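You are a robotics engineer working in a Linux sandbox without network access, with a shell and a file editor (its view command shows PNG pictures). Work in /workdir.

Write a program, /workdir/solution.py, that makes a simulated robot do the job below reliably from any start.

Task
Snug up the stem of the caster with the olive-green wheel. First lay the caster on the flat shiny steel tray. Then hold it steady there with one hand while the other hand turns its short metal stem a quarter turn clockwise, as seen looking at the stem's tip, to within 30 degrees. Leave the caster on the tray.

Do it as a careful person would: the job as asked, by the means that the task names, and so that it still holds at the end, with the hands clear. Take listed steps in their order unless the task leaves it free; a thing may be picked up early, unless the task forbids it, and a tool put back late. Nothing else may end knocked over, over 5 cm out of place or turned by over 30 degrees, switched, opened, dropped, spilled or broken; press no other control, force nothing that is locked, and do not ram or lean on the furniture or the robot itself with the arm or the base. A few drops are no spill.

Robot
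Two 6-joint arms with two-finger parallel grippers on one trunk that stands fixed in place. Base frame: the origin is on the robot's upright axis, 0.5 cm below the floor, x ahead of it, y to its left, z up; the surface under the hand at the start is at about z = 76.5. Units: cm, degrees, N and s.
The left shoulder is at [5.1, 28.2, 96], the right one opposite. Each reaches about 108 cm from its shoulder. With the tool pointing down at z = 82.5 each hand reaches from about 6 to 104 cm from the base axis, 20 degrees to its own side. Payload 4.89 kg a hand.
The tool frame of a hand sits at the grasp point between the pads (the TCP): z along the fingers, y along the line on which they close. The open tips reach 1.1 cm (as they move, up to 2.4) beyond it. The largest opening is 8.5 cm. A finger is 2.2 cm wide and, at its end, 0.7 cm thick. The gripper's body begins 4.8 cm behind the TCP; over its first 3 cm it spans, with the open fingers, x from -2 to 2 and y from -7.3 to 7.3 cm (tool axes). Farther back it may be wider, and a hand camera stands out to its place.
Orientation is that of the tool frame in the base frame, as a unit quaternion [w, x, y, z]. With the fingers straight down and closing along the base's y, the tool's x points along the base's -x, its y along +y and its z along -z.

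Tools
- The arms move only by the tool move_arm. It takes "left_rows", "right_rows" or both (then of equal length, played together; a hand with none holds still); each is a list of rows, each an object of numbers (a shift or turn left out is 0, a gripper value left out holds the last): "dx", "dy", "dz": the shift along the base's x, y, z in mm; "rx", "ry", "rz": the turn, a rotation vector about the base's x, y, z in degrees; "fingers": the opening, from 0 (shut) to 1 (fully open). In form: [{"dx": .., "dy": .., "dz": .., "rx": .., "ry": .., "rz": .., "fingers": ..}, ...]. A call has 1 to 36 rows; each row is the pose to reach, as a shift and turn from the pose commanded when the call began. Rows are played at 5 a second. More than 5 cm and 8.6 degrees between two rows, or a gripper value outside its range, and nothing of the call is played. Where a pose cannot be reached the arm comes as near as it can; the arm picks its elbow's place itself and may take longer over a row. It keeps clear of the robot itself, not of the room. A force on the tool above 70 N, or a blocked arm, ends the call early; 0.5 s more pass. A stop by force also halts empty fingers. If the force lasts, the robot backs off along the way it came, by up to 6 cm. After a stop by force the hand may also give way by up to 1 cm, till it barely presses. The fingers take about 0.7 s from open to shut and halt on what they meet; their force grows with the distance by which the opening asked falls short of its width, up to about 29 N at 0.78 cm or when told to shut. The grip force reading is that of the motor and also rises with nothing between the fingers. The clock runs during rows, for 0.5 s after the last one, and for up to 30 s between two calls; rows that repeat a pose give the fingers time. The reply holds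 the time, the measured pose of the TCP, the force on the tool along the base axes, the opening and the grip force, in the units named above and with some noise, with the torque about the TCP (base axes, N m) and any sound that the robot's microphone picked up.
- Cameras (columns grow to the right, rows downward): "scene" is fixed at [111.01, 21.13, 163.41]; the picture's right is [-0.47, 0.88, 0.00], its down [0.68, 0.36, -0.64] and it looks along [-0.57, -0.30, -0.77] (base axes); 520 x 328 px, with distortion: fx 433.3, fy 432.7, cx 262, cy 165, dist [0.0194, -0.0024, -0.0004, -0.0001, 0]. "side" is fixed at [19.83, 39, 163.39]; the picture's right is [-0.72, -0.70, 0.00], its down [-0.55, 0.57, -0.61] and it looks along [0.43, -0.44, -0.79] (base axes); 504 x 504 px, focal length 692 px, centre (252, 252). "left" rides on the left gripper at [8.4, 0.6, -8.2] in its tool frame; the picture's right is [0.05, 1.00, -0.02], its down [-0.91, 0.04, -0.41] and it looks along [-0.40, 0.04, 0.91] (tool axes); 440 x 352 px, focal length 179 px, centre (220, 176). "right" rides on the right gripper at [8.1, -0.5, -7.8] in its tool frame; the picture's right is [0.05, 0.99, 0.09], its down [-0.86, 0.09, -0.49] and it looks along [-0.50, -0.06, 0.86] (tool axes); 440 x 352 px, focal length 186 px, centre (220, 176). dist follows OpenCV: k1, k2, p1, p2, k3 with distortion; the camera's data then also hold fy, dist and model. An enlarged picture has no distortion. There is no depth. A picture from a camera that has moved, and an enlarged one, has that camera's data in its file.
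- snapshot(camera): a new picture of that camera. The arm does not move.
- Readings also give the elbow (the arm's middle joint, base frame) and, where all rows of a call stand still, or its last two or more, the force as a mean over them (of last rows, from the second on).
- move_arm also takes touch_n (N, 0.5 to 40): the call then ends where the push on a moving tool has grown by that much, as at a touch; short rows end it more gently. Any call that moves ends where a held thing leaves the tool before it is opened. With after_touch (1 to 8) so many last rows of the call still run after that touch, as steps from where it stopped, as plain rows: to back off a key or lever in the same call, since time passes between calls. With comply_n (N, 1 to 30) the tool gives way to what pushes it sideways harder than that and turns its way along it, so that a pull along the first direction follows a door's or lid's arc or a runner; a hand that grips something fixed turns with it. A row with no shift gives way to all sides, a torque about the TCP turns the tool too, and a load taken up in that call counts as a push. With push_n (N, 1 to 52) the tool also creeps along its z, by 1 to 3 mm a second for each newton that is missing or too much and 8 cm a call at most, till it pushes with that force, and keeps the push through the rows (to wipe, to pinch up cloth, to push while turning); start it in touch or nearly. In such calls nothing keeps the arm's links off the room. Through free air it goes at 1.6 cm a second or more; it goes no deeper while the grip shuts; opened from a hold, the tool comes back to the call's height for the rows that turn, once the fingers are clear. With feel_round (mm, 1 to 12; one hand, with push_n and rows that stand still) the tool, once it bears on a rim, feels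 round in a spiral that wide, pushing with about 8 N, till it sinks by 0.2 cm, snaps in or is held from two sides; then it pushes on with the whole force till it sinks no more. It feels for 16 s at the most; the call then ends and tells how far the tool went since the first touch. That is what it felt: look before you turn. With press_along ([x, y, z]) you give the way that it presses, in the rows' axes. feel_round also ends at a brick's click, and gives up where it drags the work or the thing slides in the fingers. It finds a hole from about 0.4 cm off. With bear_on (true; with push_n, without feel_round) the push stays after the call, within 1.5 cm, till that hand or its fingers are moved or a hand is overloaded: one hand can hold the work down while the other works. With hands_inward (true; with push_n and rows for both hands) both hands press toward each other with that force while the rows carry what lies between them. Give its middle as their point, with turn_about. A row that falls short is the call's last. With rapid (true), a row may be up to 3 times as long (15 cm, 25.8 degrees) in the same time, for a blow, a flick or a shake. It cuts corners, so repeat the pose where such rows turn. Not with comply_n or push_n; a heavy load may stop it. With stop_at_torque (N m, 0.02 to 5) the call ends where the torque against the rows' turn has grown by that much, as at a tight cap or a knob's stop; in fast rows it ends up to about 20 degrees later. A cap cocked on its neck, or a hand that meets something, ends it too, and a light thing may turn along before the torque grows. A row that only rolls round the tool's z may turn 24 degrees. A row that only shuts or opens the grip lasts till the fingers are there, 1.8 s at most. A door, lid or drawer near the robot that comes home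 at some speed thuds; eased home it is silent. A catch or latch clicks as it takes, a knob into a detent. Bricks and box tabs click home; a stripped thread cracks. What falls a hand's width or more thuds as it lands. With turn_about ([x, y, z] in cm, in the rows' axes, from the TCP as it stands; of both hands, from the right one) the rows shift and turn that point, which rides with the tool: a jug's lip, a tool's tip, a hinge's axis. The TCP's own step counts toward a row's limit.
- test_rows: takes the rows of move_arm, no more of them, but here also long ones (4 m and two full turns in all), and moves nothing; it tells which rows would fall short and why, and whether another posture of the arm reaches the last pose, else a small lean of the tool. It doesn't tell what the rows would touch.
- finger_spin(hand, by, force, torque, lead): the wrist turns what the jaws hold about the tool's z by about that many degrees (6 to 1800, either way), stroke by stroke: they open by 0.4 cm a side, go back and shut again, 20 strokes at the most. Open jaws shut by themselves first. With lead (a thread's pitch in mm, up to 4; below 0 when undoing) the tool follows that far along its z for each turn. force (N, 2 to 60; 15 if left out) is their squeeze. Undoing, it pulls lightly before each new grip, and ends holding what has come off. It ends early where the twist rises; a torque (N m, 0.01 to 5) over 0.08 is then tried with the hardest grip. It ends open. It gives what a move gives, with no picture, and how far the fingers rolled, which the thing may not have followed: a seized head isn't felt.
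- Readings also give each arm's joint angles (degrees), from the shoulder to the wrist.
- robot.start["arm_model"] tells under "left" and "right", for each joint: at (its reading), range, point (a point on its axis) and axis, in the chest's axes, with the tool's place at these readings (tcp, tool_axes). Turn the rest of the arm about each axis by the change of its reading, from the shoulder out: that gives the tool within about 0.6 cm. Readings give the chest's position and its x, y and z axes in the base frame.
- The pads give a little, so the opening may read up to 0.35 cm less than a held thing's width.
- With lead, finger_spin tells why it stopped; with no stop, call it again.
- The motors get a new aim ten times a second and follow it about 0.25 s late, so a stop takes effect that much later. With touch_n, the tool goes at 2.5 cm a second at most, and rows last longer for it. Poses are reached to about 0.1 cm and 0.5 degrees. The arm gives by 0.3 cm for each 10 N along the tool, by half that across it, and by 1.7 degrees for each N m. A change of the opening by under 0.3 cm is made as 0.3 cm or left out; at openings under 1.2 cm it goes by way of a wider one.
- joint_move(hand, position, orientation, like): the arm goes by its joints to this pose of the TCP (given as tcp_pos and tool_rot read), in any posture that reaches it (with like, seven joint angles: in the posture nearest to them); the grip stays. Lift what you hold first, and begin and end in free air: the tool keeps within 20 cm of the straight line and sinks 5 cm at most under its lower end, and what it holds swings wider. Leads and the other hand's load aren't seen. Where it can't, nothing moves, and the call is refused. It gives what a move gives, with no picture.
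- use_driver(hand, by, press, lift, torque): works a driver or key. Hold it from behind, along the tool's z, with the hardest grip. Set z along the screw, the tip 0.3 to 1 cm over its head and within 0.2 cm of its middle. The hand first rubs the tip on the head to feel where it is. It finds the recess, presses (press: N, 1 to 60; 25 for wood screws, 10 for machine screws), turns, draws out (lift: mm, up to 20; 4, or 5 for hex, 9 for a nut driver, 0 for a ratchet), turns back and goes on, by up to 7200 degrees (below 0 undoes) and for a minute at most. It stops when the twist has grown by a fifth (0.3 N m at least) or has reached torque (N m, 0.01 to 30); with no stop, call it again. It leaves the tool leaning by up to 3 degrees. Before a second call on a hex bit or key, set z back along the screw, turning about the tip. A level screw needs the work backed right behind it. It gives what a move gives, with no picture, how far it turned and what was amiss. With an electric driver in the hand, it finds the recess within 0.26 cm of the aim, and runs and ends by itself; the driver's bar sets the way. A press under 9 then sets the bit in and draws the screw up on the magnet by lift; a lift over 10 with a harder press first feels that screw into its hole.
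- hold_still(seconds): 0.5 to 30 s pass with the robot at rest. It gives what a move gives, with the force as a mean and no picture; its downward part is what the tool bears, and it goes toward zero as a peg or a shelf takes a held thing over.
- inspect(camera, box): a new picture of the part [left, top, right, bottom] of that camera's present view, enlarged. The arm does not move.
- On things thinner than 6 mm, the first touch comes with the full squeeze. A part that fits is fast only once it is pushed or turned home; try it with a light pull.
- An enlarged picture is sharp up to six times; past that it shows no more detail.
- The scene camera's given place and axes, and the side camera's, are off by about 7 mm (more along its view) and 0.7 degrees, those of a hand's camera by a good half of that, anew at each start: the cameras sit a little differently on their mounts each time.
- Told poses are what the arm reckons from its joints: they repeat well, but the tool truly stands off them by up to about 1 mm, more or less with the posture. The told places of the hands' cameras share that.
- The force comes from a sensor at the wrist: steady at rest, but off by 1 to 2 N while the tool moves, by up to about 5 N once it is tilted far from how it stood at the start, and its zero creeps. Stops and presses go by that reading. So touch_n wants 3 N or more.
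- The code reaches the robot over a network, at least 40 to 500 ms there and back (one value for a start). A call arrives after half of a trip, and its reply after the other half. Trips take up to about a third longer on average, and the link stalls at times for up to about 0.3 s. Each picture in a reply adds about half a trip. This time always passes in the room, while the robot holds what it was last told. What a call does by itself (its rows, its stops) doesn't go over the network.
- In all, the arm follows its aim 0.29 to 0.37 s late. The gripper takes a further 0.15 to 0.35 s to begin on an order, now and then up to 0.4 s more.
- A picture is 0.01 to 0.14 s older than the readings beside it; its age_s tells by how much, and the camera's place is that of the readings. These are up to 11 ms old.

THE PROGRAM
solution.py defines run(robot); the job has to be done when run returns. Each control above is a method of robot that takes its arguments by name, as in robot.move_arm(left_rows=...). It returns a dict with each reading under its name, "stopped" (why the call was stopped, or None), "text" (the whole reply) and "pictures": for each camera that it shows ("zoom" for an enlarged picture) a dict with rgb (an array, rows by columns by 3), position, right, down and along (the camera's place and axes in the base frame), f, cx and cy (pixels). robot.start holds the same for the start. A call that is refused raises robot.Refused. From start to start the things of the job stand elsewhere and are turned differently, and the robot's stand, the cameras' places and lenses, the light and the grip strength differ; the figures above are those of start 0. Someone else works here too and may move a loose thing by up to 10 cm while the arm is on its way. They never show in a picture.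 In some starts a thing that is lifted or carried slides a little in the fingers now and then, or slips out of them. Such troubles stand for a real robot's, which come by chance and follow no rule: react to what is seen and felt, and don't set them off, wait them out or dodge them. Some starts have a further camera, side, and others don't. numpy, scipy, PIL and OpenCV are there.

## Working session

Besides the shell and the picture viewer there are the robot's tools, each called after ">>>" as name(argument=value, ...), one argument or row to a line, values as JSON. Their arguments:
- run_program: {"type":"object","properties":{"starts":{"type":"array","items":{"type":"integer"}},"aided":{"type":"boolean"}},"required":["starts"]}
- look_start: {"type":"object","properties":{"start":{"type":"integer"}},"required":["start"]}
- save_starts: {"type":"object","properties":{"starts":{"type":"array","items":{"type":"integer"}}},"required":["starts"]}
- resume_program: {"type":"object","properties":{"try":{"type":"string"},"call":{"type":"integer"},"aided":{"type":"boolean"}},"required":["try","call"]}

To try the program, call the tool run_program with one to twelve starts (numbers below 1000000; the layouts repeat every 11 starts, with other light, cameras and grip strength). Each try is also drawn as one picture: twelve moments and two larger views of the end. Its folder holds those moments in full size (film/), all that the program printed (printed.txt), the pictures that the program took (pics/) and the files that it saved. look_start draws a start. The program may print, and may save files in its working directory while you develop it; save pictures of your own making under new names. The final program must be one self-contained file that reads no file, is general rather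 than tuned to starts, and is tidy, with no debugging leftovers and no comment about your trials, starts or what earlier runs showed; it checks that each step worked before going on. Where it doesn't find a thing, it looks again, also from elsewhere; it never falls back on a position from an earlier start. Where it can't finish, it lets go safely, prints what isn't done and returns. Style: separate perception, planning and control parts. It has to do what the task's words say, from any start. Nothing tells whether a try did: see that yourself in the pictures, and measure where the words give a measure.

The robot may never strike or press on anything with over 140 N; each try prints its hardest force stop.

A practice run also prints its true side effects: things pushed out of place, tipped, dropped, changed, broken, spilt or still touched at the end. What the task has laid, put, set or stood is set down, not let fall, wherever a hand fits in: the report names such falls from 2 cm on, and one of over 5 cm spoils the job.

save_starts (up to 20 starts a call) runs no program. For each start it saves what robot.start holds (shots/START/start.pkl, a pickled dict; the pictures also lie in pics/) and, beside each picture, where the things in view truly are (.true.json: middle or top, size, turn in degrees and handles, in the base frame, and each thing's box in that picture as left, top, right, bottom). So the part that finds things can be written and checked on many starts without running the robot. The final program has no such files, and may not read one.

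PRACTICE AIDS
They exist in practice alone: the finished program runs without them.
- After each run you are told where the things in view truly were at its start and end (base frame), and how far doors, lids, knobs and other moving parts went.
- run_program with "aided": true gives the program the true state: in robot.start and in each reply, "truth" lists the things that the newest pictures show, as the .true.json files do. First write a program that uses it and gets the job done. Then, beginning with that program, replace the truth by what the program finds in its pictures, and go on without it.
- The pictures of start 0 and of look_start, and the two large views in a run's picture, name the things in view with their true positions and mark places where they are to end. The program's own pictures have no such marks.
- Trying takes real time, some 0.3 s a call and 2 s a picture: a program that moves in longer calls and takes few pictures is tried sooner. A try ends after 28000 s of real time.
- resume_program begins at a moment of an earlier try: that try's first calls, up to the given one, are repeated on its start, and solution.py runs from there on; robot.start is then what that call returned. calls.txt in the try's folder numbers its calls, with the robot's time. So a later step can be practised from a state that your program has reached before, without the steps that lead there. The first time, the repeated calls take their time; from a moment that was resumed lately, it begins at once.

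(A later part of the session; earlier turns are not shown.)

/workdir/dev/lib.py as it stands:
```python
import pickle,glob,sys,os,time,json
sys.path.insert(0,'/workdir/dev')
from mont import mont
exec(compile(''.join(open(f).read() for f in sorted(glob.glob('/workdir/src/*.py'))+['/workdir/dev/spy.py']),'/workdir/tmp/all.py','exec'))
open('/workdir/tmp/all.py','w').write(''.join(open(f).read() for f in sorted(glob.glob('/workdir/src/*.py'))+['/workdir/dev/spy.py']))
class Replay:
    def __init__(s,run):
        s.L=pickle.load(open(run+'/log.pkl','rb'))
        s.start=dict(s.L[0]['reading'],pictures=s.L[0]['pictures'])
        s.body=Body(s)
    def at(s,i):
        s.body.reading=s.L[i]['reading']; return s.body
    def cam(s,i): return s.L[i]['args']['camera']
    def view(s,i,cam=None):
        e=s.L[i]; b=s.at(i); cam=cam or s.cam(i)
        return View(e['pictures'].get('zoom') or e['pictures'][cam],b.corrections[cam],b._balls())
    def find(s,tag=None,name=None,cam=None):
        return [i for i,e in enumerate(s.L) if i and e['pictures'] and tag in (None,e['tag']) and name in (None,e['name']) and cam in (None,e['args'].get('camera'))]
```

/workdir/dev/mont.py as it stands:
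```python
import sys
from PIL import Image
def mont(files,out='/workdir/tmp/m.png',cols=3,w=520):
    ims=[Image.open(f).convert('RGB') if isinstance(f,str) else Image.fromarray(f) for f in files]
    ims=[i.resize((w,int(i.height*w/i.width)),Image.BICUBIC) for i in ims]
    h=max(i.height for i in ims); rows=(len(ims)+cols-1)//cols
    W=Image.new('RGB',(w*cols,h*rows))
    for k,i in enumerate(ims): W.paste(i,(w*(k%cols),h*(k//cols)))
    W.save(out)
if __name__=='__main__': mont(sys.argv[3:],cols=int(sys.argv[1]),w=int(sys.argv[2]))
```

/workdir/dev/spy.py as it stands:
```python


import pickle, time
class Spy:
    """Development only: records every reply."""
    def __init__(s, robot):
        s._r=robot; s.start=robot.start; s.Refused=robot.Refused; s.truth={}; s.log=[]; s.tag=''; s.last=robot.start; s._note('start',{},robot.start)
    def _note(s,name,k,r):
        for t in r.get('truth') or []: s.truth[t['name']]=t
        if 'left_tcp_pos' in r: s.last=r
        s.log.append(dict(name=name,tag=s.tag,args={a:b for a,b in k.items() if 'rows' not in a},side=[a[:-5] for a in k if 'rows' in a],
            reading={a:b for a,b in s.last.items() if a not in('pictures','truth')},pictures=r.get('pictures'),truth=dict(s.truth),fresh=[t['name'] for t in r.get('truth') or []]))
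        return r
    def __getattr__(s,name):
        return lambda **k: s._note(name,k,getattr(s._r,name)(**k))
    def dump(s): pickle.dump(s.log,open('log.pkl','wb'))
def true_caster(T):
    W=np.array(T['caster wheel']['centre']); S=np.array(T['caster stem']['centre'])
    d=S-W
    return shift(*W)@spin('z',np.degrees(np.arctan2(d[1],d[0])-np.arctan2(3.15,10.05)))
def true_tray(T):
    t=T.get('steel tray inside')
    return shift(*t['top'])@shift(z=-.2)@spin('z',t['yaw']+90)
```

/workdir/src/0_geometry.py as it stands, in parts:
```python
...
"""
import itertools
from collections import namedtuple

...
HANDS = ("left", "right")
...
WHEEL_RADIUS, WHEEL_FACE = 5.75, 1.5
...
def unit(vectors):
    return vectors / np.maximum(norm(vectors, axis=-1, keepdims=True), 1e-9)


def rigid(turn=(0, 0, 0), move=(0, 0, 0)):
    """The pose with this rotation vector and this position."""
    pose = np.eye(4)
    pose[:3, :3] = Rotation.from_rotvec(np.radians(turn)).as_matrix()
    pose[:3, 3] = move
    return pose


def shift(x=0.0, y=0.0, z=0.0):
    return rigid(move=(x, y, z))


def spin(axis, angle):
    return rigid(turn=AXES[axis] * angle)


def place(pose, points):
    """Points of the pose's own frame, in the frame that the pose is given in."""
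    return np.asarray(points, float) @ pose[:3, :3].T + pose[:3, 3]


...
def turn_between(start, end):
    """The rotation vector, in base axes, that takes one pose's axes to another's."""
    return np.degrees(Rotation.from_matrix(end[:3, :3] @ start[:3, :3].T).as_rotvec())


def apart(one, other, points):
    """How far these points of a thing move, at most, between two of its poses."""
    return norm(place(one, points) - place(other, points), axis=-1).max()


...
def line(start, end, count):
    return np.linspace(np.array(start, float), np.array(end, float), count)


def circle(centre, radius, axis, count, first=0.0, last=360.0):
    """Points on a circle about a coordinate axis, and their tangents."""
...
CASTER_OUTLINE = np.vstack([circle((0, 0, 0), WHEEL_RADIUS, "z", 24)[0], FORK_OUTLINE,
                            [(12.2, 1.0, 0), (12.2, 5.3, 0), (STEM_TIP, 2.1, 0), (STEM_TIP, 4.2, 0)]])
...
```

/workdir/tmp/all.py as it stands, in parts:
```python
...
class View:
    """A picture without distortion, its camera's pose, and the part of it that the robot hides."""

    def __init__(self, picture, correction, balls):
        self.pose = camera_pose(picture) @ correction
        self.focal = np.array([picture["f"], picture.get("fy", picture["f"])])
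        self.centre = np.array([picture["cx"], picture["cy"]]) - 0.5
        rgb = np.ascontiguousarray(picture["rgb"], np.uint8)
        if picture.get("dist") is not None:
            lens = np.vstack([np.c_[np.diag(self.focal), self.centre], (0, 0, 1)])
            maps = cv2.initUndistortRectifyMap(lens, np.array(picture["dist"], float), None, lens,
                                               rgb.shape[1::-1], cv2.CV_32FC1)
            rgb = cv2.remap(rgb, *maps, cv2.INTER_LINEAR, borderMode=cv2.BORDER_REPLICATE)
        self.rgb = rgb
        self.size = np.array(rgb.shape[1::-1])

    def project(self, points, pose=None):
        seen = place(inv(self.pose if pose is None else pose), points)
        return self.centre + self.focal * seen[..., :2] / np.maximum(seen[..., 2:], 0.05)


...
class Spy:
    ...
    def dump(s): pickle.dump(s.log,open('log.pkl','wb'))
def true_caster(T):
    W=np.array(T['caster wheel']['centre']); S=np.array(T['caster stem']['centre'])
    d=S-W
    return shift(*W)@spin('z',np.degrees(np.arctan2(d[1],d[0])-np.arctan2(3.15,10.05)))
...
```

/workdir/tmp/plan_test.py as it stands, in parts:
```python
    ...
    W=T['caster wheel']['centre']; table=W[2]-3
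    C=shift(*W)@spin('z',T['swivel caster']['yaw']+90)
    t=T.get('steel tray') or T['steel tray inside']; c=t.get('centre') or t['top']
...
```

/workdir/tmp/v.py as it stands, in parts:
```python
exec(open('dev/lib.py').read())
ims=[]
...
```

View /workdir/tmp/m.png

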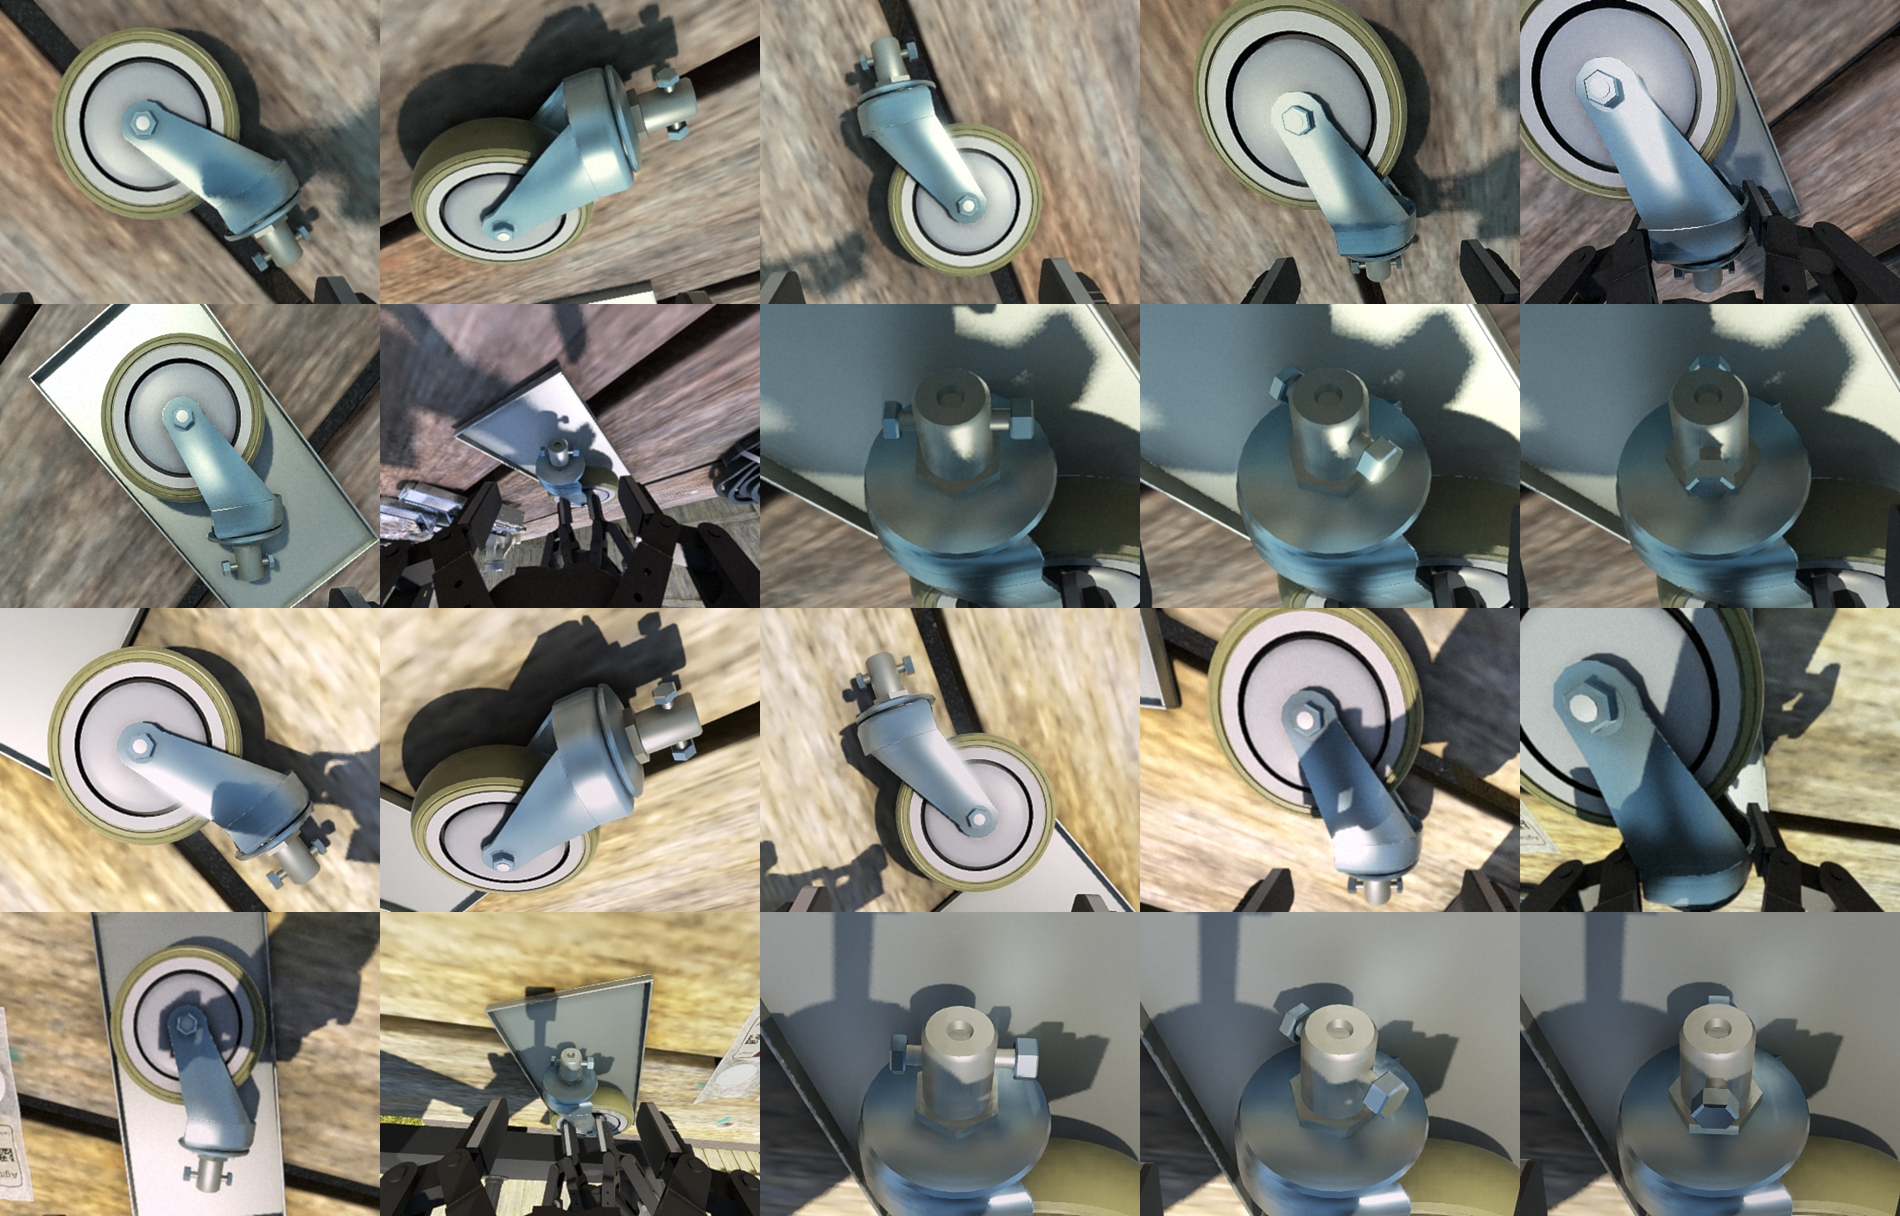

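```bash
cd /workdir && cat > src/1_perception.py <<'E'


# =============================================================================
# Perception: what the pictures say about the table, the tray and the caster
# =============================================================================

def camera_pose(picture):
    pose = shift(*picture["position"])
    axes = np.column_stack([picture["right"], picture["down"], picture["along"]])
    pose[:3, :3] = Rotation.from_matrix(axes).as_matrix()
    return pose


def sample(image, pixels):
    """The image's values at a two-dimensional array of pixels."""
    return cv2.remap(image, np.clip(pixels, -1e4, 1e4).astype(np.float32), None,
                     cv2.INTER_LINEAR, borderMode=cv2.BORDER_REPLICATE)


def grid(xs, ys):
    return np.stack(np.meshgrid(xs, ys), axis=-1).astype(float)


class View:
    """A picture without distortion, its camera's pose, and the part of it that the robot hides."""

    COARSE = 4

    def __init__(self, picture, correction, balls):
        self.pose = camera_pose(picture) @ correction
        self.focal = np.array([picture["f"], picture.get("fy", picture["f"])])
        self.centre = np.array([picture["cx"], picture["cy"]]) - 0.5
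        rgb = np.ascontiguousarray(picture["rgb"], np.uint8)
        if picture.get("dist") is not None:
            lens = np.vstack([np.c_[np.diag(self.focal), self.centre], (0, 0, 1)])
            maps = cv2.initUndistortRectifyMap(lens, np.array(picture["dist"], float), None, lens,
                                               rgb.shape[1::-1], cv2.CV_32FC1)
            rgb = cv2.remap(rgb, *maps, cv2.INTER_LINEAR, borderMode=cv2.BORDER_REPLICATE)
        self.size = np.array(rgb.shape[1::-1])
        self.shade = np.log(cv2.GaussianBlur(rgb.astype(np.float32), (0, 0), 0.7) + 20)

        offsets = balls[:, :3] - self.pose[:3, 3]
        ranges = norm(offsets, axis=1)
        along = self.rays(grid(*(np.arange(0, side, self.COARSE) for side in self.size))) @ offsets.T
        hit = (along > 0) & (ranges ** 2 - along ** 2 < balls[:, 3] ** 2) & (ranges > balls[:, 3] + 2)
        self.robot_range = np.where(hit, along, 1e3).min(axis=-1, initial=1e3)

    def rays(self, pixels):
        flat = (pixels - self.centre) / self.focal
        return unit(np.concatenate([flat, np.ones_like(flat[..., :1])], axis=-1)) @ self.pose[:3, :3].T

    def project(self, points, pose=None):
        seen = place(inv(self.pose if pose is None else pose), points)
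        return self.centre + self.focal * seen[..., :2] / np.maximum(seen[..., 2:], 0.05)

    def shows(self, points):
        """Which of the points are in the picture and not behind the robot."""
        pixels = self.project(points)
        inside = np.clip(pixels, 3, self.size - 4)
        cells = np.rint(inside / self.COARSE - 0.2).astype(int)
        ranges = norm(points - self.pose[:3, 3], axis=-1)
        return (pixels == inside).all(axis=-1) & (ranges < self.robot_range[cells[..., 1], cells[..., 0]])

    def pixels_per_cm(self, point):
        return self.focal[0] / max(place(inv(self.pose), point)[2], 1.0)


def straight(start, end, count):
    """Points on a straight edge, and their tangents."""
    return line(start, end, count), np.tile(unit(np.subtract(end, start, dtype=float)), (count, 1))


def edge_set(*edges, paler=0):
    """Rows of point, tangent and the side that is paler: 1 left, -1 right, 0 either."""
    rows = np.vstack([np.hstack(edge) for edge in edges])
    return np.c_[rows, np.full(len(rows), paler)]


class Cylinder:
    """A solid cylinder about a coordinate axis of a frame."""

    def __init__(self, frame, axis, first, last, radius):
        self.frame = frame @ {"x": spin("y", 90), "y": spin("x", -90), "z": np.eye(4)}[axis]
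        self.ends, self.radius = (first, last), radius

    def _placed(self, edge):
        return place(self.frame, edge[0]), edge[1] @ self.frame[:3, :3].T

    def rim(self, end, count):
        return self._placed(circle((0, 0, self.ends[end]), self.radius, "z", count))

    def sides(self, eye, count):
        """The two lines along which it turns away from the eye."""
        x, y, _ = place(inv(self.frame), eye)
        angles = np.arctan2(y, x) + np.array([-1, 1]) * np.arccos(min(self.radius / np.hypot(x, y), 1))
        heights = np.linspace(*self.ends, count + 2)[[1, -2]]
        return [self._placed(straight((x, y, heights[0]), (x, y, heights[1]), count))
                for x, y in zip(self.radius * np.cos(angles), self.radius * np.sin(angles))]

    def hides(self, points, eye):
        starts = place(inv(self.frame), points)
        ways = place(inv(self.frame), eye) - starts + 1e-9
        crossings = (np.add(self.ends, (0.03, -0.03)) - starts[:, 2:]) / ways[:, 2:]
        enter, leave = np.sort(np.clip(crossings, 0, 1), axis=1).T
        nearest = -(starts * ways)[:, :2].sum(axis=1) / (ways[:, :2] ** 2).sum(axis=1)
        passing = starts + np.clip(nearest, enter, leave)[:, None] * ways
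        return (leave > enter) & (norm(passing[:, :2], axis=1) < self.radius - 0.04)


G = dict(r1=3.72, z1=1.5, r2=3.98, z2=1.5, r3=4.87, z3=1.5, re=1.35, ze=2.4, rn=0.42, zn=3.0,
         ay=1.55, az=2.4, by=5.0, bz=2.0, cy=-1.2, cz=2.4, dy=0.6, dz=2.0,
         sy=3.15, p0=8.6, p1=8.95, pr=3.0, sr=1.05, st=12.8, hr=0.35, bx=11.6, h0=1.6, h1=2.1, g0=1.6, g1=2.1, br=0.55)
GROUPS = []


def caster_edges(eye, bolt=None):
    """The caster's edges that an eye at this place in its frame sees; the bolt's too if its angle is given."""
    g = namedtuple("g", G)(**G)
    axis = shift(y=g.sy)
    plate = Cylinder(axis, "x", g.p0, g.p1, g.pr)
    stem = Cylinder(axis, "x", 10.0, g.st, g.sr)
    solids = [plate, stem, Cylinder(axis, "x", 6.0, 8.6, 2.85), Cylinder(axis, "x", 8.9, 10.0, 1.4),
              Cylinder(np.eye(4), "z", -1.3, 1.3, WHEEL_RADIUS)]
    solids += [Cylinder(shift(x, 0.47 * x), "z", 1.7, 2.0, 1.45 + 0.12 * x) for x in range(7)]
    edges = [edge_set(circle((0, 0, g.z1), g.r1, "z", 48), paler=1),
             edge_set(circle((0, 0, g.z2), g.r2, "z", 48), paler=-1),
             edge_set(circle((0, 0, g.z3), g.r3, "z", 48), paler=1),
             edge_set(plate.rim(0, 48)), edge_set(plate.rim(1, 48)),
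             edge_set(*stem.sides(eye, 10)), edge_set(stem.rim(1, 24)),
             edge_set(circle((g.st, g.sy, 0), g.hr, "x", 10))]
    names = ['ring1', 'ring2', 'hub', 'plate0', 'plate1', 'stemside', 'tip', 'hole']
    if bolt is not None:
        frame = shift(g.bx, g.sy) @ spin("x", -bolt)
        heads = [Cylinder(frame, "y", g.h0, g.h1, g.br), Cylinder(frame, "y", -g.g1, -g.g0, g.br)]
        solids += heads
        edges += [edge_set(head.rim(0, 12), head.rim(1, 12), *head.sides(eye, 2)) for head in heads]
        names += ['headp', 'headm']
    names = np.concatenate([[n] * len(e) for n, e in zip(names, edges)])
    edges = np.vstack(edges)
    hidden = np.any([solid.hides(edges[:, :3], eye) for solid in solids], axis=0)
    top = [edge_set(circle((0, 0, g.ze), g.re, "z", 10, 125, 300)), edge_set(circle((0, 0, g.zn), g.rn, "z", 8)),
           edge_set(straight((0, g.ay, g.az), (5.5, g.by, g.bz), 20)), edge_set(straight((1, g.cy, g.cz), (5.5, g.dy, g.dz), 16))]
    tn = np.concatenate([[n] * len(e) for n, e in zip(['end', 'nut', 'lega', 'legc'], top)])
    global KEEP
    if FREEZE is None: KEEP = ~hidden
    else: KEEP = FREEZE
    GROUPS[:] = np.r_[names[KEEP], tn]
    return np.vstack([edges[KEEP], *top])
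FREEZE = None


# Edge points of a thing, their normals in a picture, where along these the picture
# has an edge, how far that is from where it was expected, and how clear it is.
Matches = namedtuple("Matches", "points normals found offsets clarity keep")


def match_edges(view, shape, pose, reach):
    """Seek the shape's edges in the view, up to so many pixels from where the pose puts them."""
    edges = shape(place(inv(pose), view.pose[:3, 3]))
    keep = view.shows(place(pose, edges[:, :3]))
    edges = edges[keep]
    points, paler = edges[:, :3], edges[:, 6:] * np.sign(np.linalg.det(pose))
    if not len(points):
        return Matches(points, *[np.empty((0, 2))] * 2, *[np.empty(0)] * 2, keep)
    pixels = view.project(place(pose, points))
    tangents = unit(view.project(place(pose, points + 0.01 * edges[:, 3:6])) - pixels)
    normals = tangents[:, ::-1] * (1, -1)
    steps = np.arange(-np.ceil(reach) - 1, np.ceil(reach) + 1.1, 0.5)
    across = pixels[:, None] + steps[:, None] * normals[:, None]
    profiles = np.exp(np.mean([sample(view.shade, across + k * tangents[:, None]) for k in (-1.5, 0, 1.5)], axis=0))
    slopes = profiles[:, 2:] - profiles[:, :-2]
    strength = np.where(paler, paler * slopes[..., 2], norm(slopes, axis=-1) / np.sqrt(3))
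    before, here, after = strength[:, :-2], strength[:, 1:-1], strength[:, 2:]
    contrast = np.maximum(here, 0) / profiles[:, 2:-2].mean(axis=-1)
    clarity = (here >= before) * (here > after) * contrast ** 2 / (contrast ** 2 + 0.04 ** 2)
    best = np.arange(len(points)), np.argmax(clarity * np.exp(-(steps[2:-2] / reach) ** 2), axis=1)
    bend = np.minimum(before[best] - 2 * here[best] + after[best], -1e-6)
    offsets = steps[2:-2][best[1]] + np.clip(0.25 * (before[best] - after[best]) / bend, -0.25, 0.25)
    return Matches(points, normals, pixels + offsets[:, None] * normals, offsets, clarity[best], keep)


def support(view, shape, pose, tolerance=0.07):
    """The share of the shape's edges that the view bears out, to within so many cm."""
    spread = max(tolerance * view.pixels_per_cm(pose[:3, 3]), 1.0)
    matches = match_edges(view, shape, pose, 2 * spread)
    return (matches.clarity * np.exp(-0.5 * (matches.offsets / spread) ** 2)).sum() / (len(matches.points) + 10)


def nudged(pose, change):
    return pose @ rigid(change[:3], change[3:])


def fit(views, shape, guess, leeway, reaches, mount_leeway=None):
    """The pose that lays the shape's edges on those in the views, and the error of the camera's mount.

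    A leeway tells how far each of three turns and three shifts is expected to be off.  Each of
    the reaches is a round in which edges are sought that many cm away.
    """
    leeway = np.r_[leeway, np.zeros(6) if mount_leeway is None else mount_leeway]
    free = np.eye(12)[leeway > 0] * leeway
    state = np.zeros(len(free))
    told = [view.pose for view in views]

    def poses(state):
        change = state @ free
        return nudged(guess, change[:6]), nudged(np.eye(4), change[6:])

    def misses(state):
        pose, error = poses(state)
        return np.concatenate([((view.project(place(pose, seen.points), camera @ error) - seen.found)
                                * seen.normals).sum(axis=1) for view, camera, seen in zip(views, told, matches)])

    for reach in reaches:
        pose, error = poses(state)
        spans = [max(reach * view.pixels_per_cm(pose[:3, 3]), 2.0) for view in views]
        matches = [match_edges(view.moved(error), shape, pose, span) for view, span in zip(views, spans)]
        clarity = np.concatenate([seen.clarity for seen in matches])
        spread = np.concatenate([np.full(len(seen.points), 0.35 * span) for seen, span in zip(matches, spans)])
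        miss = misses(state)
        slopes = np.column_stack([(misses(state + step) - miss) / 0.01 for step in 0.01 * np.eye(len(state))])
        step = np.zeros(len(state))
        for _ in range(4):
            weights = 0.25 * clarity / (spread ** 2 + (miss + slopes @ step) ** 2)
            step = -np.linalg.solve(slopes.T * weights @ slopes + np.eye(len(state)), slopes.T * weights @ miss + state)
        state = state + step
    return poses(state)
E
python3 - <<'E'
s=open('/workdir/src/1_perception.py').read()
s=s.replace('''    def rays(self, pixels):''','''    def moved(self, change):
        view = copy.copy(self)
        view.pose = self.pose @ change
        return view

    def rays(self, pixels):''')
open('/workdir/src/1_perception.py','w').write(s)
s=open('/workdir/src/0_geometry.py').read()
s=s.replace("import itertools\n","import copy\nimport itertools\n")
open('/workdir/src/0_geometry.py','w').write(s)
E
cat >> dev/lib.py <<'E'
RUNS=['runs/007_start11','runs/007_start19']+sorted(glob.glob('runs/009_*'))
def rgb_of(v): return np.clip(np.exp(v.shade)-20,0,255).astype(np.uint8)
def draw(v,shape,pose,k=2,col=(255,0,0),im=None):
    if im is None: im=cv2.resize(rgb_of(v),None,fx=k,fy=k,interpolation=cv2.INTER_CUBIC)
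    e=shape(place(inv(pose),v.pose[:3,3])); P=place(pose,e[:,:3]); ok=v.shows(P)
    for p,o in zip(v.project(P),ok):
        if abs(p).max()<5000: cv2.circle(im,tuple(int(round(x)) for x in (p+.5)*k-.5),2 if k>1 else 1,col if o else (255,255,0),-1)
    return im
np.set_printoptions(precision=2,suppress=True,linewidth=200)
E
cat > tmp/t1.py <<'E'
exec(open('dev/lib.py').read())
ims=[]
for run in RUNS:
    R=Replay(run)
    for h in HANDS:
        I=R.find('calib','inspect',h); V=[R.view(i) for i in I]; Ts=[true_caster(R.L[i]['truth']) for i in I]
        if apart(Ts[0],Ts[-1],CASTER_OUTLINE)>.3: print(run,h,'moved'); continue
        T=Ts[0]; t0=time.time()
        P,E=fit(V,caster_edges,T,[3,3,5,1,1,1],[1,.8,.6,.4,.3,.2,.15,.1,.1],[.5,.5,.5,.5,.5,.7])
        D=inv(T)@P
        print(run[5:],h,'err',D[:3,3],turn_between(np.eye(4),D),'mount',E[:3,3],turn_between(np.eye(4),E),[round(support(v.moved(E),caster_edges,P),2).item() for v in V],round(time.time()-t0,2))
        if run.endswith('start6') and h=='left': ims+=[draw(v.moved(E),lambda e:caster_edges(e,0),P) for v in V]
mont(ims,cols=2,w=880)
E
python3 tmp/t1.py
```

```text
007_start11 left err [-0.   -0.01  0.06] [0.41 0.17 0.76] mount [ 0.38 -0.03 -0.53] [ 0.01 -0.07 -0.4 ] [0.65, 0.6, 0.69] 0.12
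007_start11 right err [-0.02  0.02 -0.08] [-0.33 -0.16  0.03] mount [-0.25  0.02 -0.48] [0.15 0.39 0.07] [0.66, 0.65, 0.67] 0.12
007_start19 left err [-0.09 -0.06 -0.2 ] [-0.37 -0.47  0.11] mount [-0.07  0.07  0.3 ] [-0.08  0.29  0.39] [0.64, 0.58, 0.66] 0.12
007_start19 right err [-0.02 -0.01 -0.07] [ 0.58 -0.4  -0.55] mount [-0.12  0.27 -0.75] [0.38 0.58 0.03] [0.68, 0.66, 0.67] 0.12
009_start10 left err [-0.04 -0.14  0.03] [0.36 0.48 0.5 ] mount [-0.27 -0.27  0.47] [-0.35 -0.56 -0.55] [0.66, 0.62, 0.69] 0.11
009_start10 right err [ 0.04 -0.11  0.02] [-0.64 -0.53 -0.05] mount [-0.02  0.09 -0.63] [0.07 0.6  0.12] [0.63, 0.66, 0.66] 0.12
009_start12 left err [ 0.02 -0.1  -0.  ] [ 0.53 -0.21  1.05] mount [ 0.16 -0.07 -0.05] [ 0.5  -0.08 -0.22] [0.68, 0.58, 0.68] 0.11
009_start12 right err [ 0.04 -0.06 -0.07] [0.09 0.26 0.26] mount [-0.19  0.36 -0.23] [-0.18  0.22  0.35] [0.68, 0.65, 0.7] 0.11
009_start14 left err [-0.06 -0.14  0.  ] [0.18 0.14 1.21] mount [ 0.01  0.3  -0.2 ] [-0.07  0.3  -0.23] [0.72, 0.63, 0.72] 0.11
009_start14 right err [-0.1  -0.   -0.14] [-0.18  0.51  0.71] mount [-0.15 -0.24 -0.27] [0.34 0.18 0.11] [0.7, 0.63, 0.74] 0.11
009_start16 left err [ 0.05 -0.16  0.06] [0.34 0.23 0.7 ] mount [0.06 0.27 0.2 ] [ 0.14 -0.17 -0.71] [0.71, 0.63, 0.71] 0.12
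009_start16 right err [ 0.05 -0.11 -0.06] [-0.55  0.64  0.87] mount [ 0.44 -0.24 -0.15] [0.3  0.2  0.02] [0.72, 0.62, 0.74] 0.12
009_start18 left err [-0.02 -0.02 -0.17] [-0.63  0.8   0.28] mount [-0.15 -0.37 -0.07] [-0.27  0.6   0.14] [0.66, 0.61, 0.66] 0.12
009_start18 right err [ 0.02  0.03 -0.14] [-0.43 -0.78  0.05] mount [-0.06 -0.04 -0.22] [0.07 0.26 0.04] [0.64, 0.67, 0.67] 0.13
009_start2 left err [ 0.02 -0.02  0.  ] [ 1.23 -0.08  0.64] mount [-0.21  0.06 -1.39] [-0.31 -0.43 -0.33] [0.63, 0.62, 0.69] 0.12
009_start2 right err [-0.05 -0.06 -0.09] [ 0.24 -0.28  0.41] mount [-0.73 -0.15 -0.46] [ 0.1   0.44 -0.04] [0.66, 0.68, 0.67] 0.11
009_start4 left err [-0.04 -0.12 -0.03] [-5.68  0.53  0.73] mount [ 0.2   0.54 -0.94] [-0.22 -0.33 -0.49] [0.42, 0.39, 0.36] 0.12
009_start4 right err [-0.   -0.05 -0.15] [ 0.27 -0.31 -0.14] mount [-0.25  0.02 -0.83] [0.02 0.07 0.19] [0.65, 0.66, 0.67] 0.11
009_start6 left err [ 0.02 -0.1  -0.08] [ 0.55 -0.51  0.3 ] mount [ 0.47  0.38 -0.73] [ 0.04 -0.05 -0.32] [0.69, 0.59, 0.71] 0.11
009_start6 right err [-0.   -0.05 -0.13] [ 0.15  0.16 -0.29] mount [-0.2   0.05 -0.32] [-0.03  0.28  0.45] [0.69, 0.67, 0.7] 0.11
009_start9 left err [-0.01 -0.16 -0.01] [0.33 0.2  1.02] mount [-0.11 -0.25 -0.36] [ 0.12  0.17 -0.18] [0.69, 0.64, 0.68] 0.12
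009_start9 right err [ 0.08 -0.08 -0.  ] [-0.75 -0.28  0.88] mount [-0.1  -0.05 -0.14] [0.24 0.6  0.12] [0.64, 0.65, 0.65] 0.12
```

View /workdir/tmp/m.png

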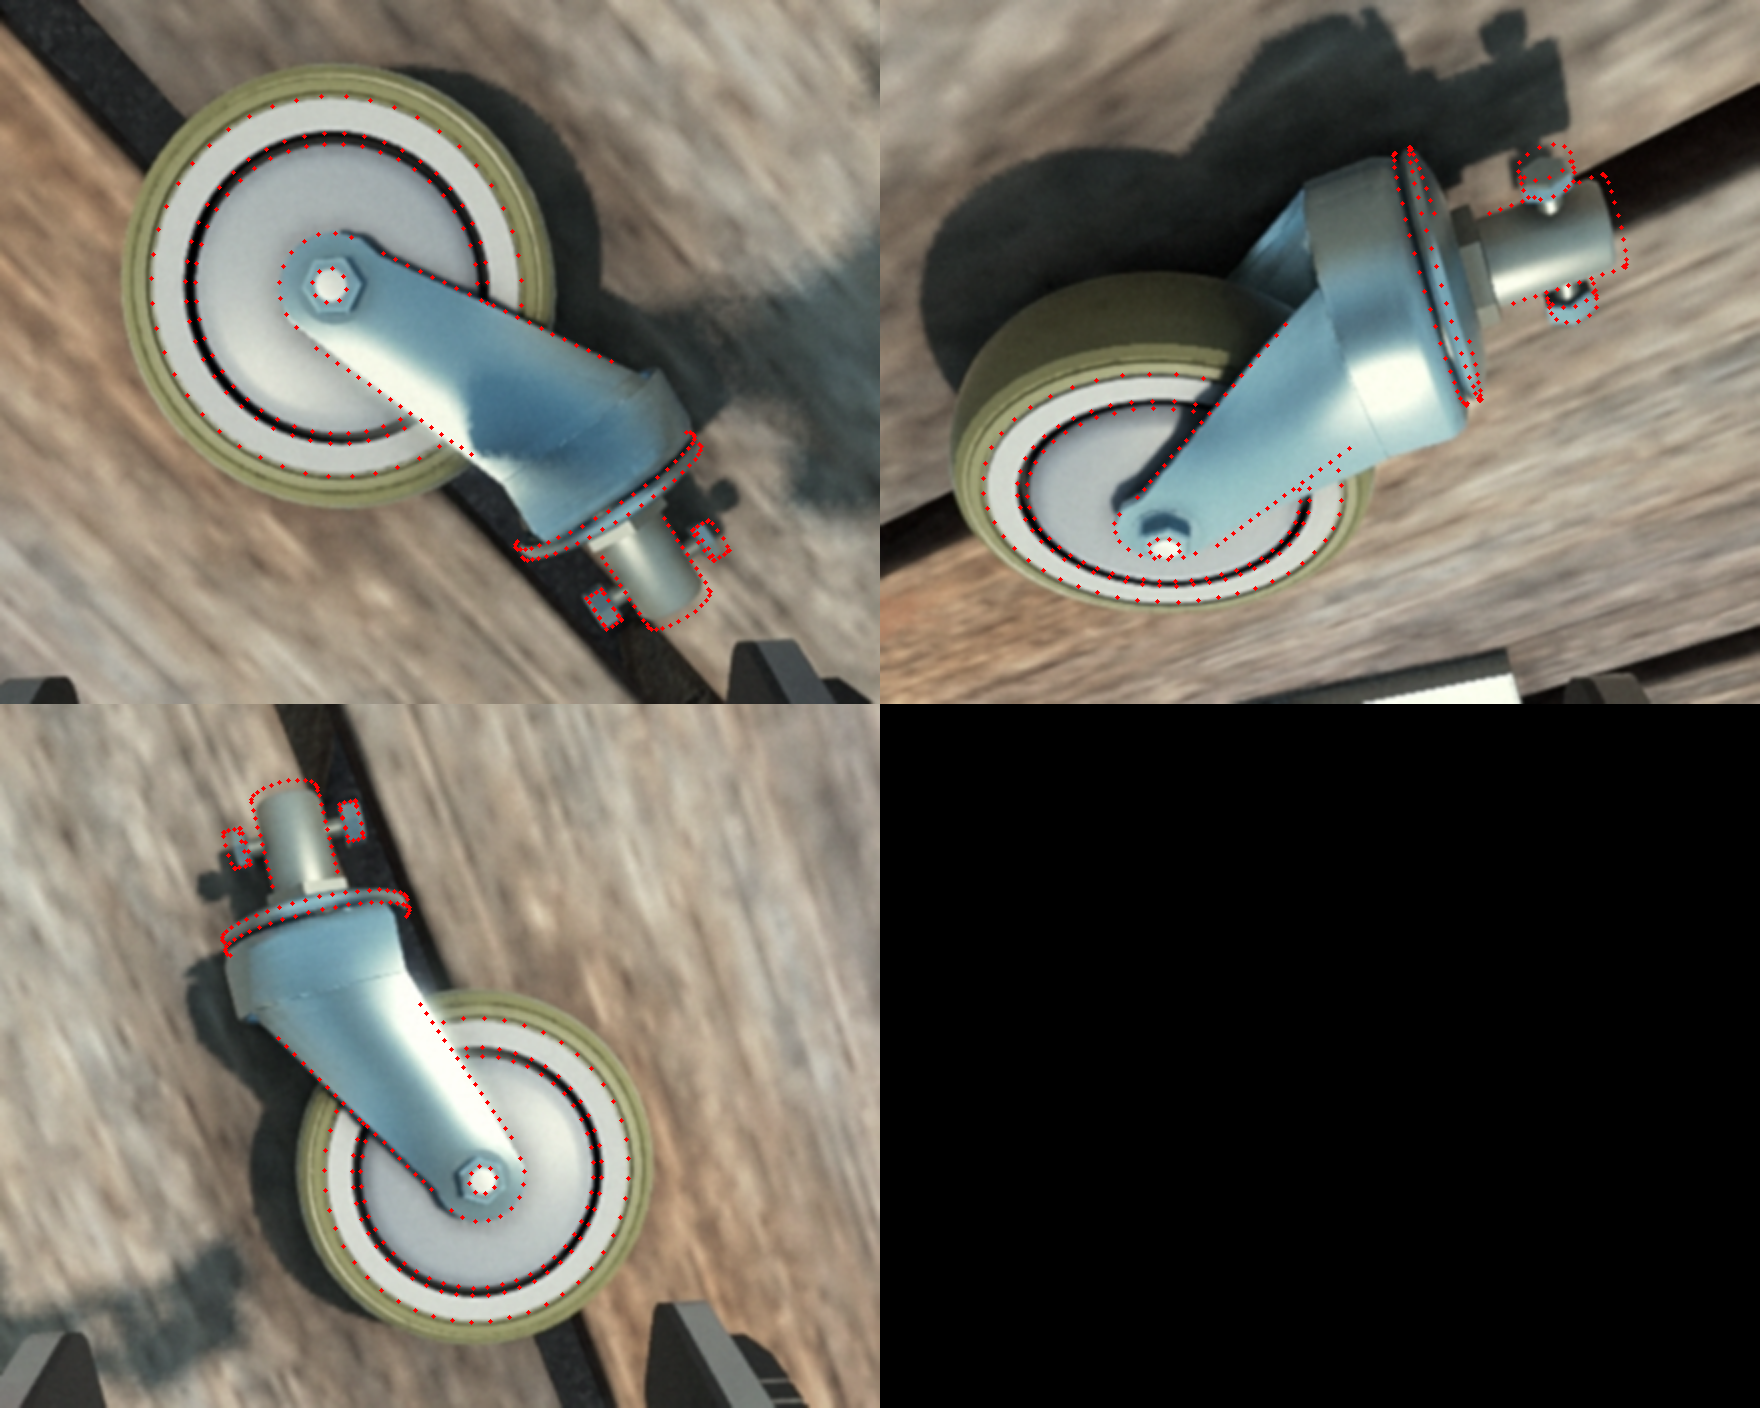

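```bash
cd /workdir && cat > tmp/ba.py <<'E'
exec(open('dev/lib.py').read())
G.update(dz=2.6,dy=0.7,st=12.7,g0=1.5,g1=2.15,h0=1.7)
if os.path.exists('tmp/G.json'): G.update(json.load(open('tmp/G.json')))
blocks=[]
for run in RUNS:
    R=Replay(run)
    for h in HANDS:
        I=R.find('calib','inspect',h); V=[R.view(i) for i in I]; T=true_caster(R.L[I[0]]['truth'])
        P,E=fit(V,caster_edges,T,[.5,.5,1,.1,.1,.1],[1,.8,.6,.4,.3,.2,.15,.1,.1],[.5,.5,.5,.5,.5,.7])
        sc=[dict(V=V,T=T,P=P,bolt=0,lee=np.array([.4,.4,.6,.08,.08,.08]),tag='calib')]
        for tag in ('hover','laid','stem','end'):
            for i in R.find(tag,'inspect',h):
                tr=R.L[i]['truth']
                if tr['swivel caster']['tilt']>0 or not {'caster wheel','caster stem'}<=set(R.L[i]['fresh']): continue
                T=true_caster(tr); v=R.view(i); lee=np.array([.5,.5,.8,.1,.1,.1])
                P,_=fit([v.moved(E)],caster_edges,T,lee,[.3,.2,.15,.1,.1])
                sc.append(dict(V=[v],T=T,P=P,bolt=-tr['caster stem']['now'],lee=lee,tag=tag))
        blocks.append(dict(E=E,sc=sc))
def vec(D): return np.r_[turn_between(np.eye(4),D),D[:3,3]]
keys=list(G); n=len(keys)
for it,reach in enumerate([.25,.2,.15,.12,.1,.1,.08]):
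    H=np.eye(n)/.1**2; g=np.zeros(n); backs=[]; stats={}
    for B in blocks:
        m=6+6*len(B['sc']); HH=np.zeros((n+m,n+m)); gg=np.zeros(n+m)
        def prior(a,x,s): HH[a:a+6,a:a+6]+=np.diag(1/s**2); gg[a:a+6]+=x/s**2
        prior(n,vec(B['E']),np.array([.5,.5,.5,.5,.5,.7]))
        for k,S in enumerate(B['sc']):
            a=n+6+6*k; prior(a,vec(inv(S['T'])@S['P']),S['lee'])
            for v0 in S['V']:
                v=v0.moved(B['E']); shape=lambda e:caster_edges(e,S['bolt']); ppc=v.pixels_per_cm(S['P'][:3,3]); span=max(2,reach*ppc)
                FREEZE=None; M=match_edges(v,shape,S['P'],span); FREEZE=KEEP; names=np.array(GROUPS)[M.keep]
                f=lambda pts,P,c:((v.project(place(P,pts),c)-M.found)*M.normals).sum(1)
                r=f(M.points,S['P'],v.pose); J=np.zeros((len(r),n+m)); eye=place(inv(S['P']),v.pose[:3,3])
                for j,key in enumerate(keys):
                    G[key]+=.002; J[:,j]=(f(shape(eye)[M.keep,:3],S['P'],v.pose)-r)/.002; G[key]-=.002
                FREEZE=None
                for j,d in enumerate(np.eye(6)*.002):
                    J[:,n+j]=(f(M.points,S['P'],nudged(v.pose,d))-r)/.002; J[:,a+j]=(f(M.points,nudged(S['P'],d),v.pose)-r)/.002
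                w=.25*M.clarity/((.35*span)**2+r**2); HH+=J.T*w@J; gg+=J.T*w@r
                for nm in set(names): stats.setdefault((nm,S['tag']=='stem'),[]).append(np.c_[r/ppc,M.clarity][names==nm])
        K=np.linalg.inv(HH[n:,n:]); H+=HH[:n,:n]-HH[:n,n:]@K@HH[n:,:n]; g+=gg[:n]-HH[:n,n:]@K@gg[n:]; backs.append((K,HH[n:,:n],gg[n:]))
    d=-np.linalg.solve(H,g)
    for key,x in zip(keys,d): G[key]+=x
    for B,(K,X,gg) in zip(blocks,backs):
        e=-K@(gg+X@d); B['E']=nudged(B['E'],e[:6])
        for k,S in enumerate(B['sc']): S['P']=nudged(S['P'],e[6+6*k:12+6*k])
    print(it,abs(d).max().round(3),flush=True)
print({k:round(float(v),2) for k,v in G.items()}); json.dump(G,open('tmp/G.json','w'))
for k,v in sorted(stats.items()):
    v=np.vstack(v); print(str(k[0]),k[1],len(v),'clar',v[:,1].mean().round(2),'mean',np.average(v[:,0],weights=v[:,1]).round(3),'rms',np.sqrt(np.average(v[:,0]**2,weights=v[:,1])).round(3))
for tag in ('calib','hover','laid','stem','end'):
    X=np.array([vec(inv(S['T'])@S['P']) for B in blocks for S in B['sc'] if S['tag']==tag])
    if len(X): print(tag,len(X),X.mean(0),X.std(0))
E
time python3 tmp/ba.py
```

```text
0 0.156
1 0.052
2 0.038
3 0.037
4 0.032
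5 0.021
6 0.011
{'r1': 3.69, 'z1': 1.34, 'r2': 3.99, 'z2': 1.41, 'r3': 4.77, 'z3': 1.49, 're': 1.35, 'ze': 2.3, 'rn': 0.37, 'zn': 2.97, 'ay': 1.42, 'az': 2.35, 'by': 5.04, 'bz': 1.85, 'cy': -1.07, 'cz': 2.13, 'dy': 0.49, 'dz': 2.71, 'sy': 3.17, 'p0': 8.58, 'p1': 8.93, 'pr': 2.91, 'sr': 1.03, 'st': 12.48, 'hr': 0.35, 'bx': 11.51, 'h0': 1.59, 'h1': 1.86, 'g0': 1.57, 'g1': 2.14, 'br': 0.52}
end False 1090 clar 0.72 mean -0.0 rms 0.035
end True 15 clar 0.76 mean -0.004 rms 0.032
headm False 2409 clar 0.85 mean 0.0 rms 0.042
headm True 611 clar 0.65 mean -0.004 rms 0.05
headp False 2201 clar 0.81 mean 0.015 rms 0.058
headp True 525 clar 0.57 mean 0.006 rms 0.061
hole False 60 clar 0.9 mean 0.003 rms 0.066
hole True 260 clar 0.6 mean -0.002 rms 0.056
hub False 4442 clar 0.97 mean 0.002 rms 0.032
hub True 226 clar 0.88 mean 0.0 rms 0.033
lega False 2173 clar 0.96 mean 0.0 rms 0.019
lega True 195 clar 0.46 mean -0.008 rms 0.052
legc False 1737 clar 0.79 mean 0.002 rms 0.026
legc True 76 clar 0.93 mean -0.014 rms 0.033
nut False 872 clar 0.86 mean 0.0 rms 0.017
plate0 False 2812 clar 0.86 mean -0.003 rms 0.052
plate0 True 601 clar 0.71 mean 0.009 rms 0.044
plate1 False 2819 clar 0.81 mean -0.005 rms 0.05
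plate1 True 1092 clar 0.79 mean -0.013 rms 0.046
ring1 False 4328 clar 0.99 mean 0.001 rms 0.017
ring1 True 185 clar 0.79 mean -0.004 rms 0.034
ring2 False 4411 clar 0.99 mean -0.001 rms 0.018
ring2 True 194 clar 0.94 mean 0.0 rms 0.011
stemside False 1713 clar 0.8 mean -0.001 rms 0.032
stemside True 520 clar 0.83 mean -0.003 rms 0.022
tip False 1489 clar 0.76 mean 0.016 rms 0.049
tip True 624 clar 0.61 mean -0.015 rms 0.049
calib 22 [ 0.03 -0.01 -0.01  0.03 -0.03  0.01] [0.13 0.11 0.3  0.05 0.05 0.05]
hover 11 [-0.23  0.12 -0.09  0.01 -0.05  0.01] [0.19 0.12 0.12 0.05 0.03 0.04]
laid 22 [ 0.04  0.13 -0.14  0.02 -0.01  0.03] [0.11 0.12 0.16 0.04 0.05 0.03]
stem 26 [ 0.03  0.1  -0.15  0.03 -0.01  0.04] [0.16 0.24 0.21 0.04 0.03 0.04]
end 11 [ 0.1   0.14  0.01  0.02 -0.01  0.01] [0.09 0.11 0.19 0.05 0.04 0.03]
real	1m33.275s
user	2m27.361s
sys	0m0.685s
```

```bash
cd /workdir && cat >> dev/lib.py <<'E'
def calibrate(R):
    for h in HANDS:
        I=R.find('calib','inspect',h); V=[R.view(i) for i in I]; T=true_caster(R.L[I[0]]['truth'])
        P,E=fit(V,caster_edges,T,[.5,.5,1,.1,.1,.1],[1,.8,.6,.4,.3,.2,.15,.1,.1],[.5,.5,.5,.5,.5,.7]); R.body.corrections[h]=E
E
cat > tmp/t2.py <<'E'
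exec(open('dev/lib.py').read())
G.update(json.load(open('tmp/G.json')))
ims=[]
R=Replay('runs/009_start9'); calibrate(R)
for i in R.find('stem','inspect')+R.find('calib','inspect')[:3]:
    v=R.view(i); tr=R.L[i]['truth']; sh=lambda e:caster_edges(e,-tr['caster stem']['now'])
    P,_=fit([v],sh,true_caster(tr),[1,1,1,.2,.2,.2],[.3,.2,.1,.1])
    k=int(round(100/v.pixels_per_cm(place(P,(11,3.15,0))))); im=draw(v,sh,P,k); c=((v.project(place(P,(11,3.15,0)))+.5)*k).astype(int)
    im=np.pad(im,((300,300),(300,300),(0,0))); ims.append(im[c[1]+30:c[1]+570,c[0]:c[0]+600])
mont(ims,cols=3,w=520)
E
python3 tmp/t2.py
```

```text
(no output)
```

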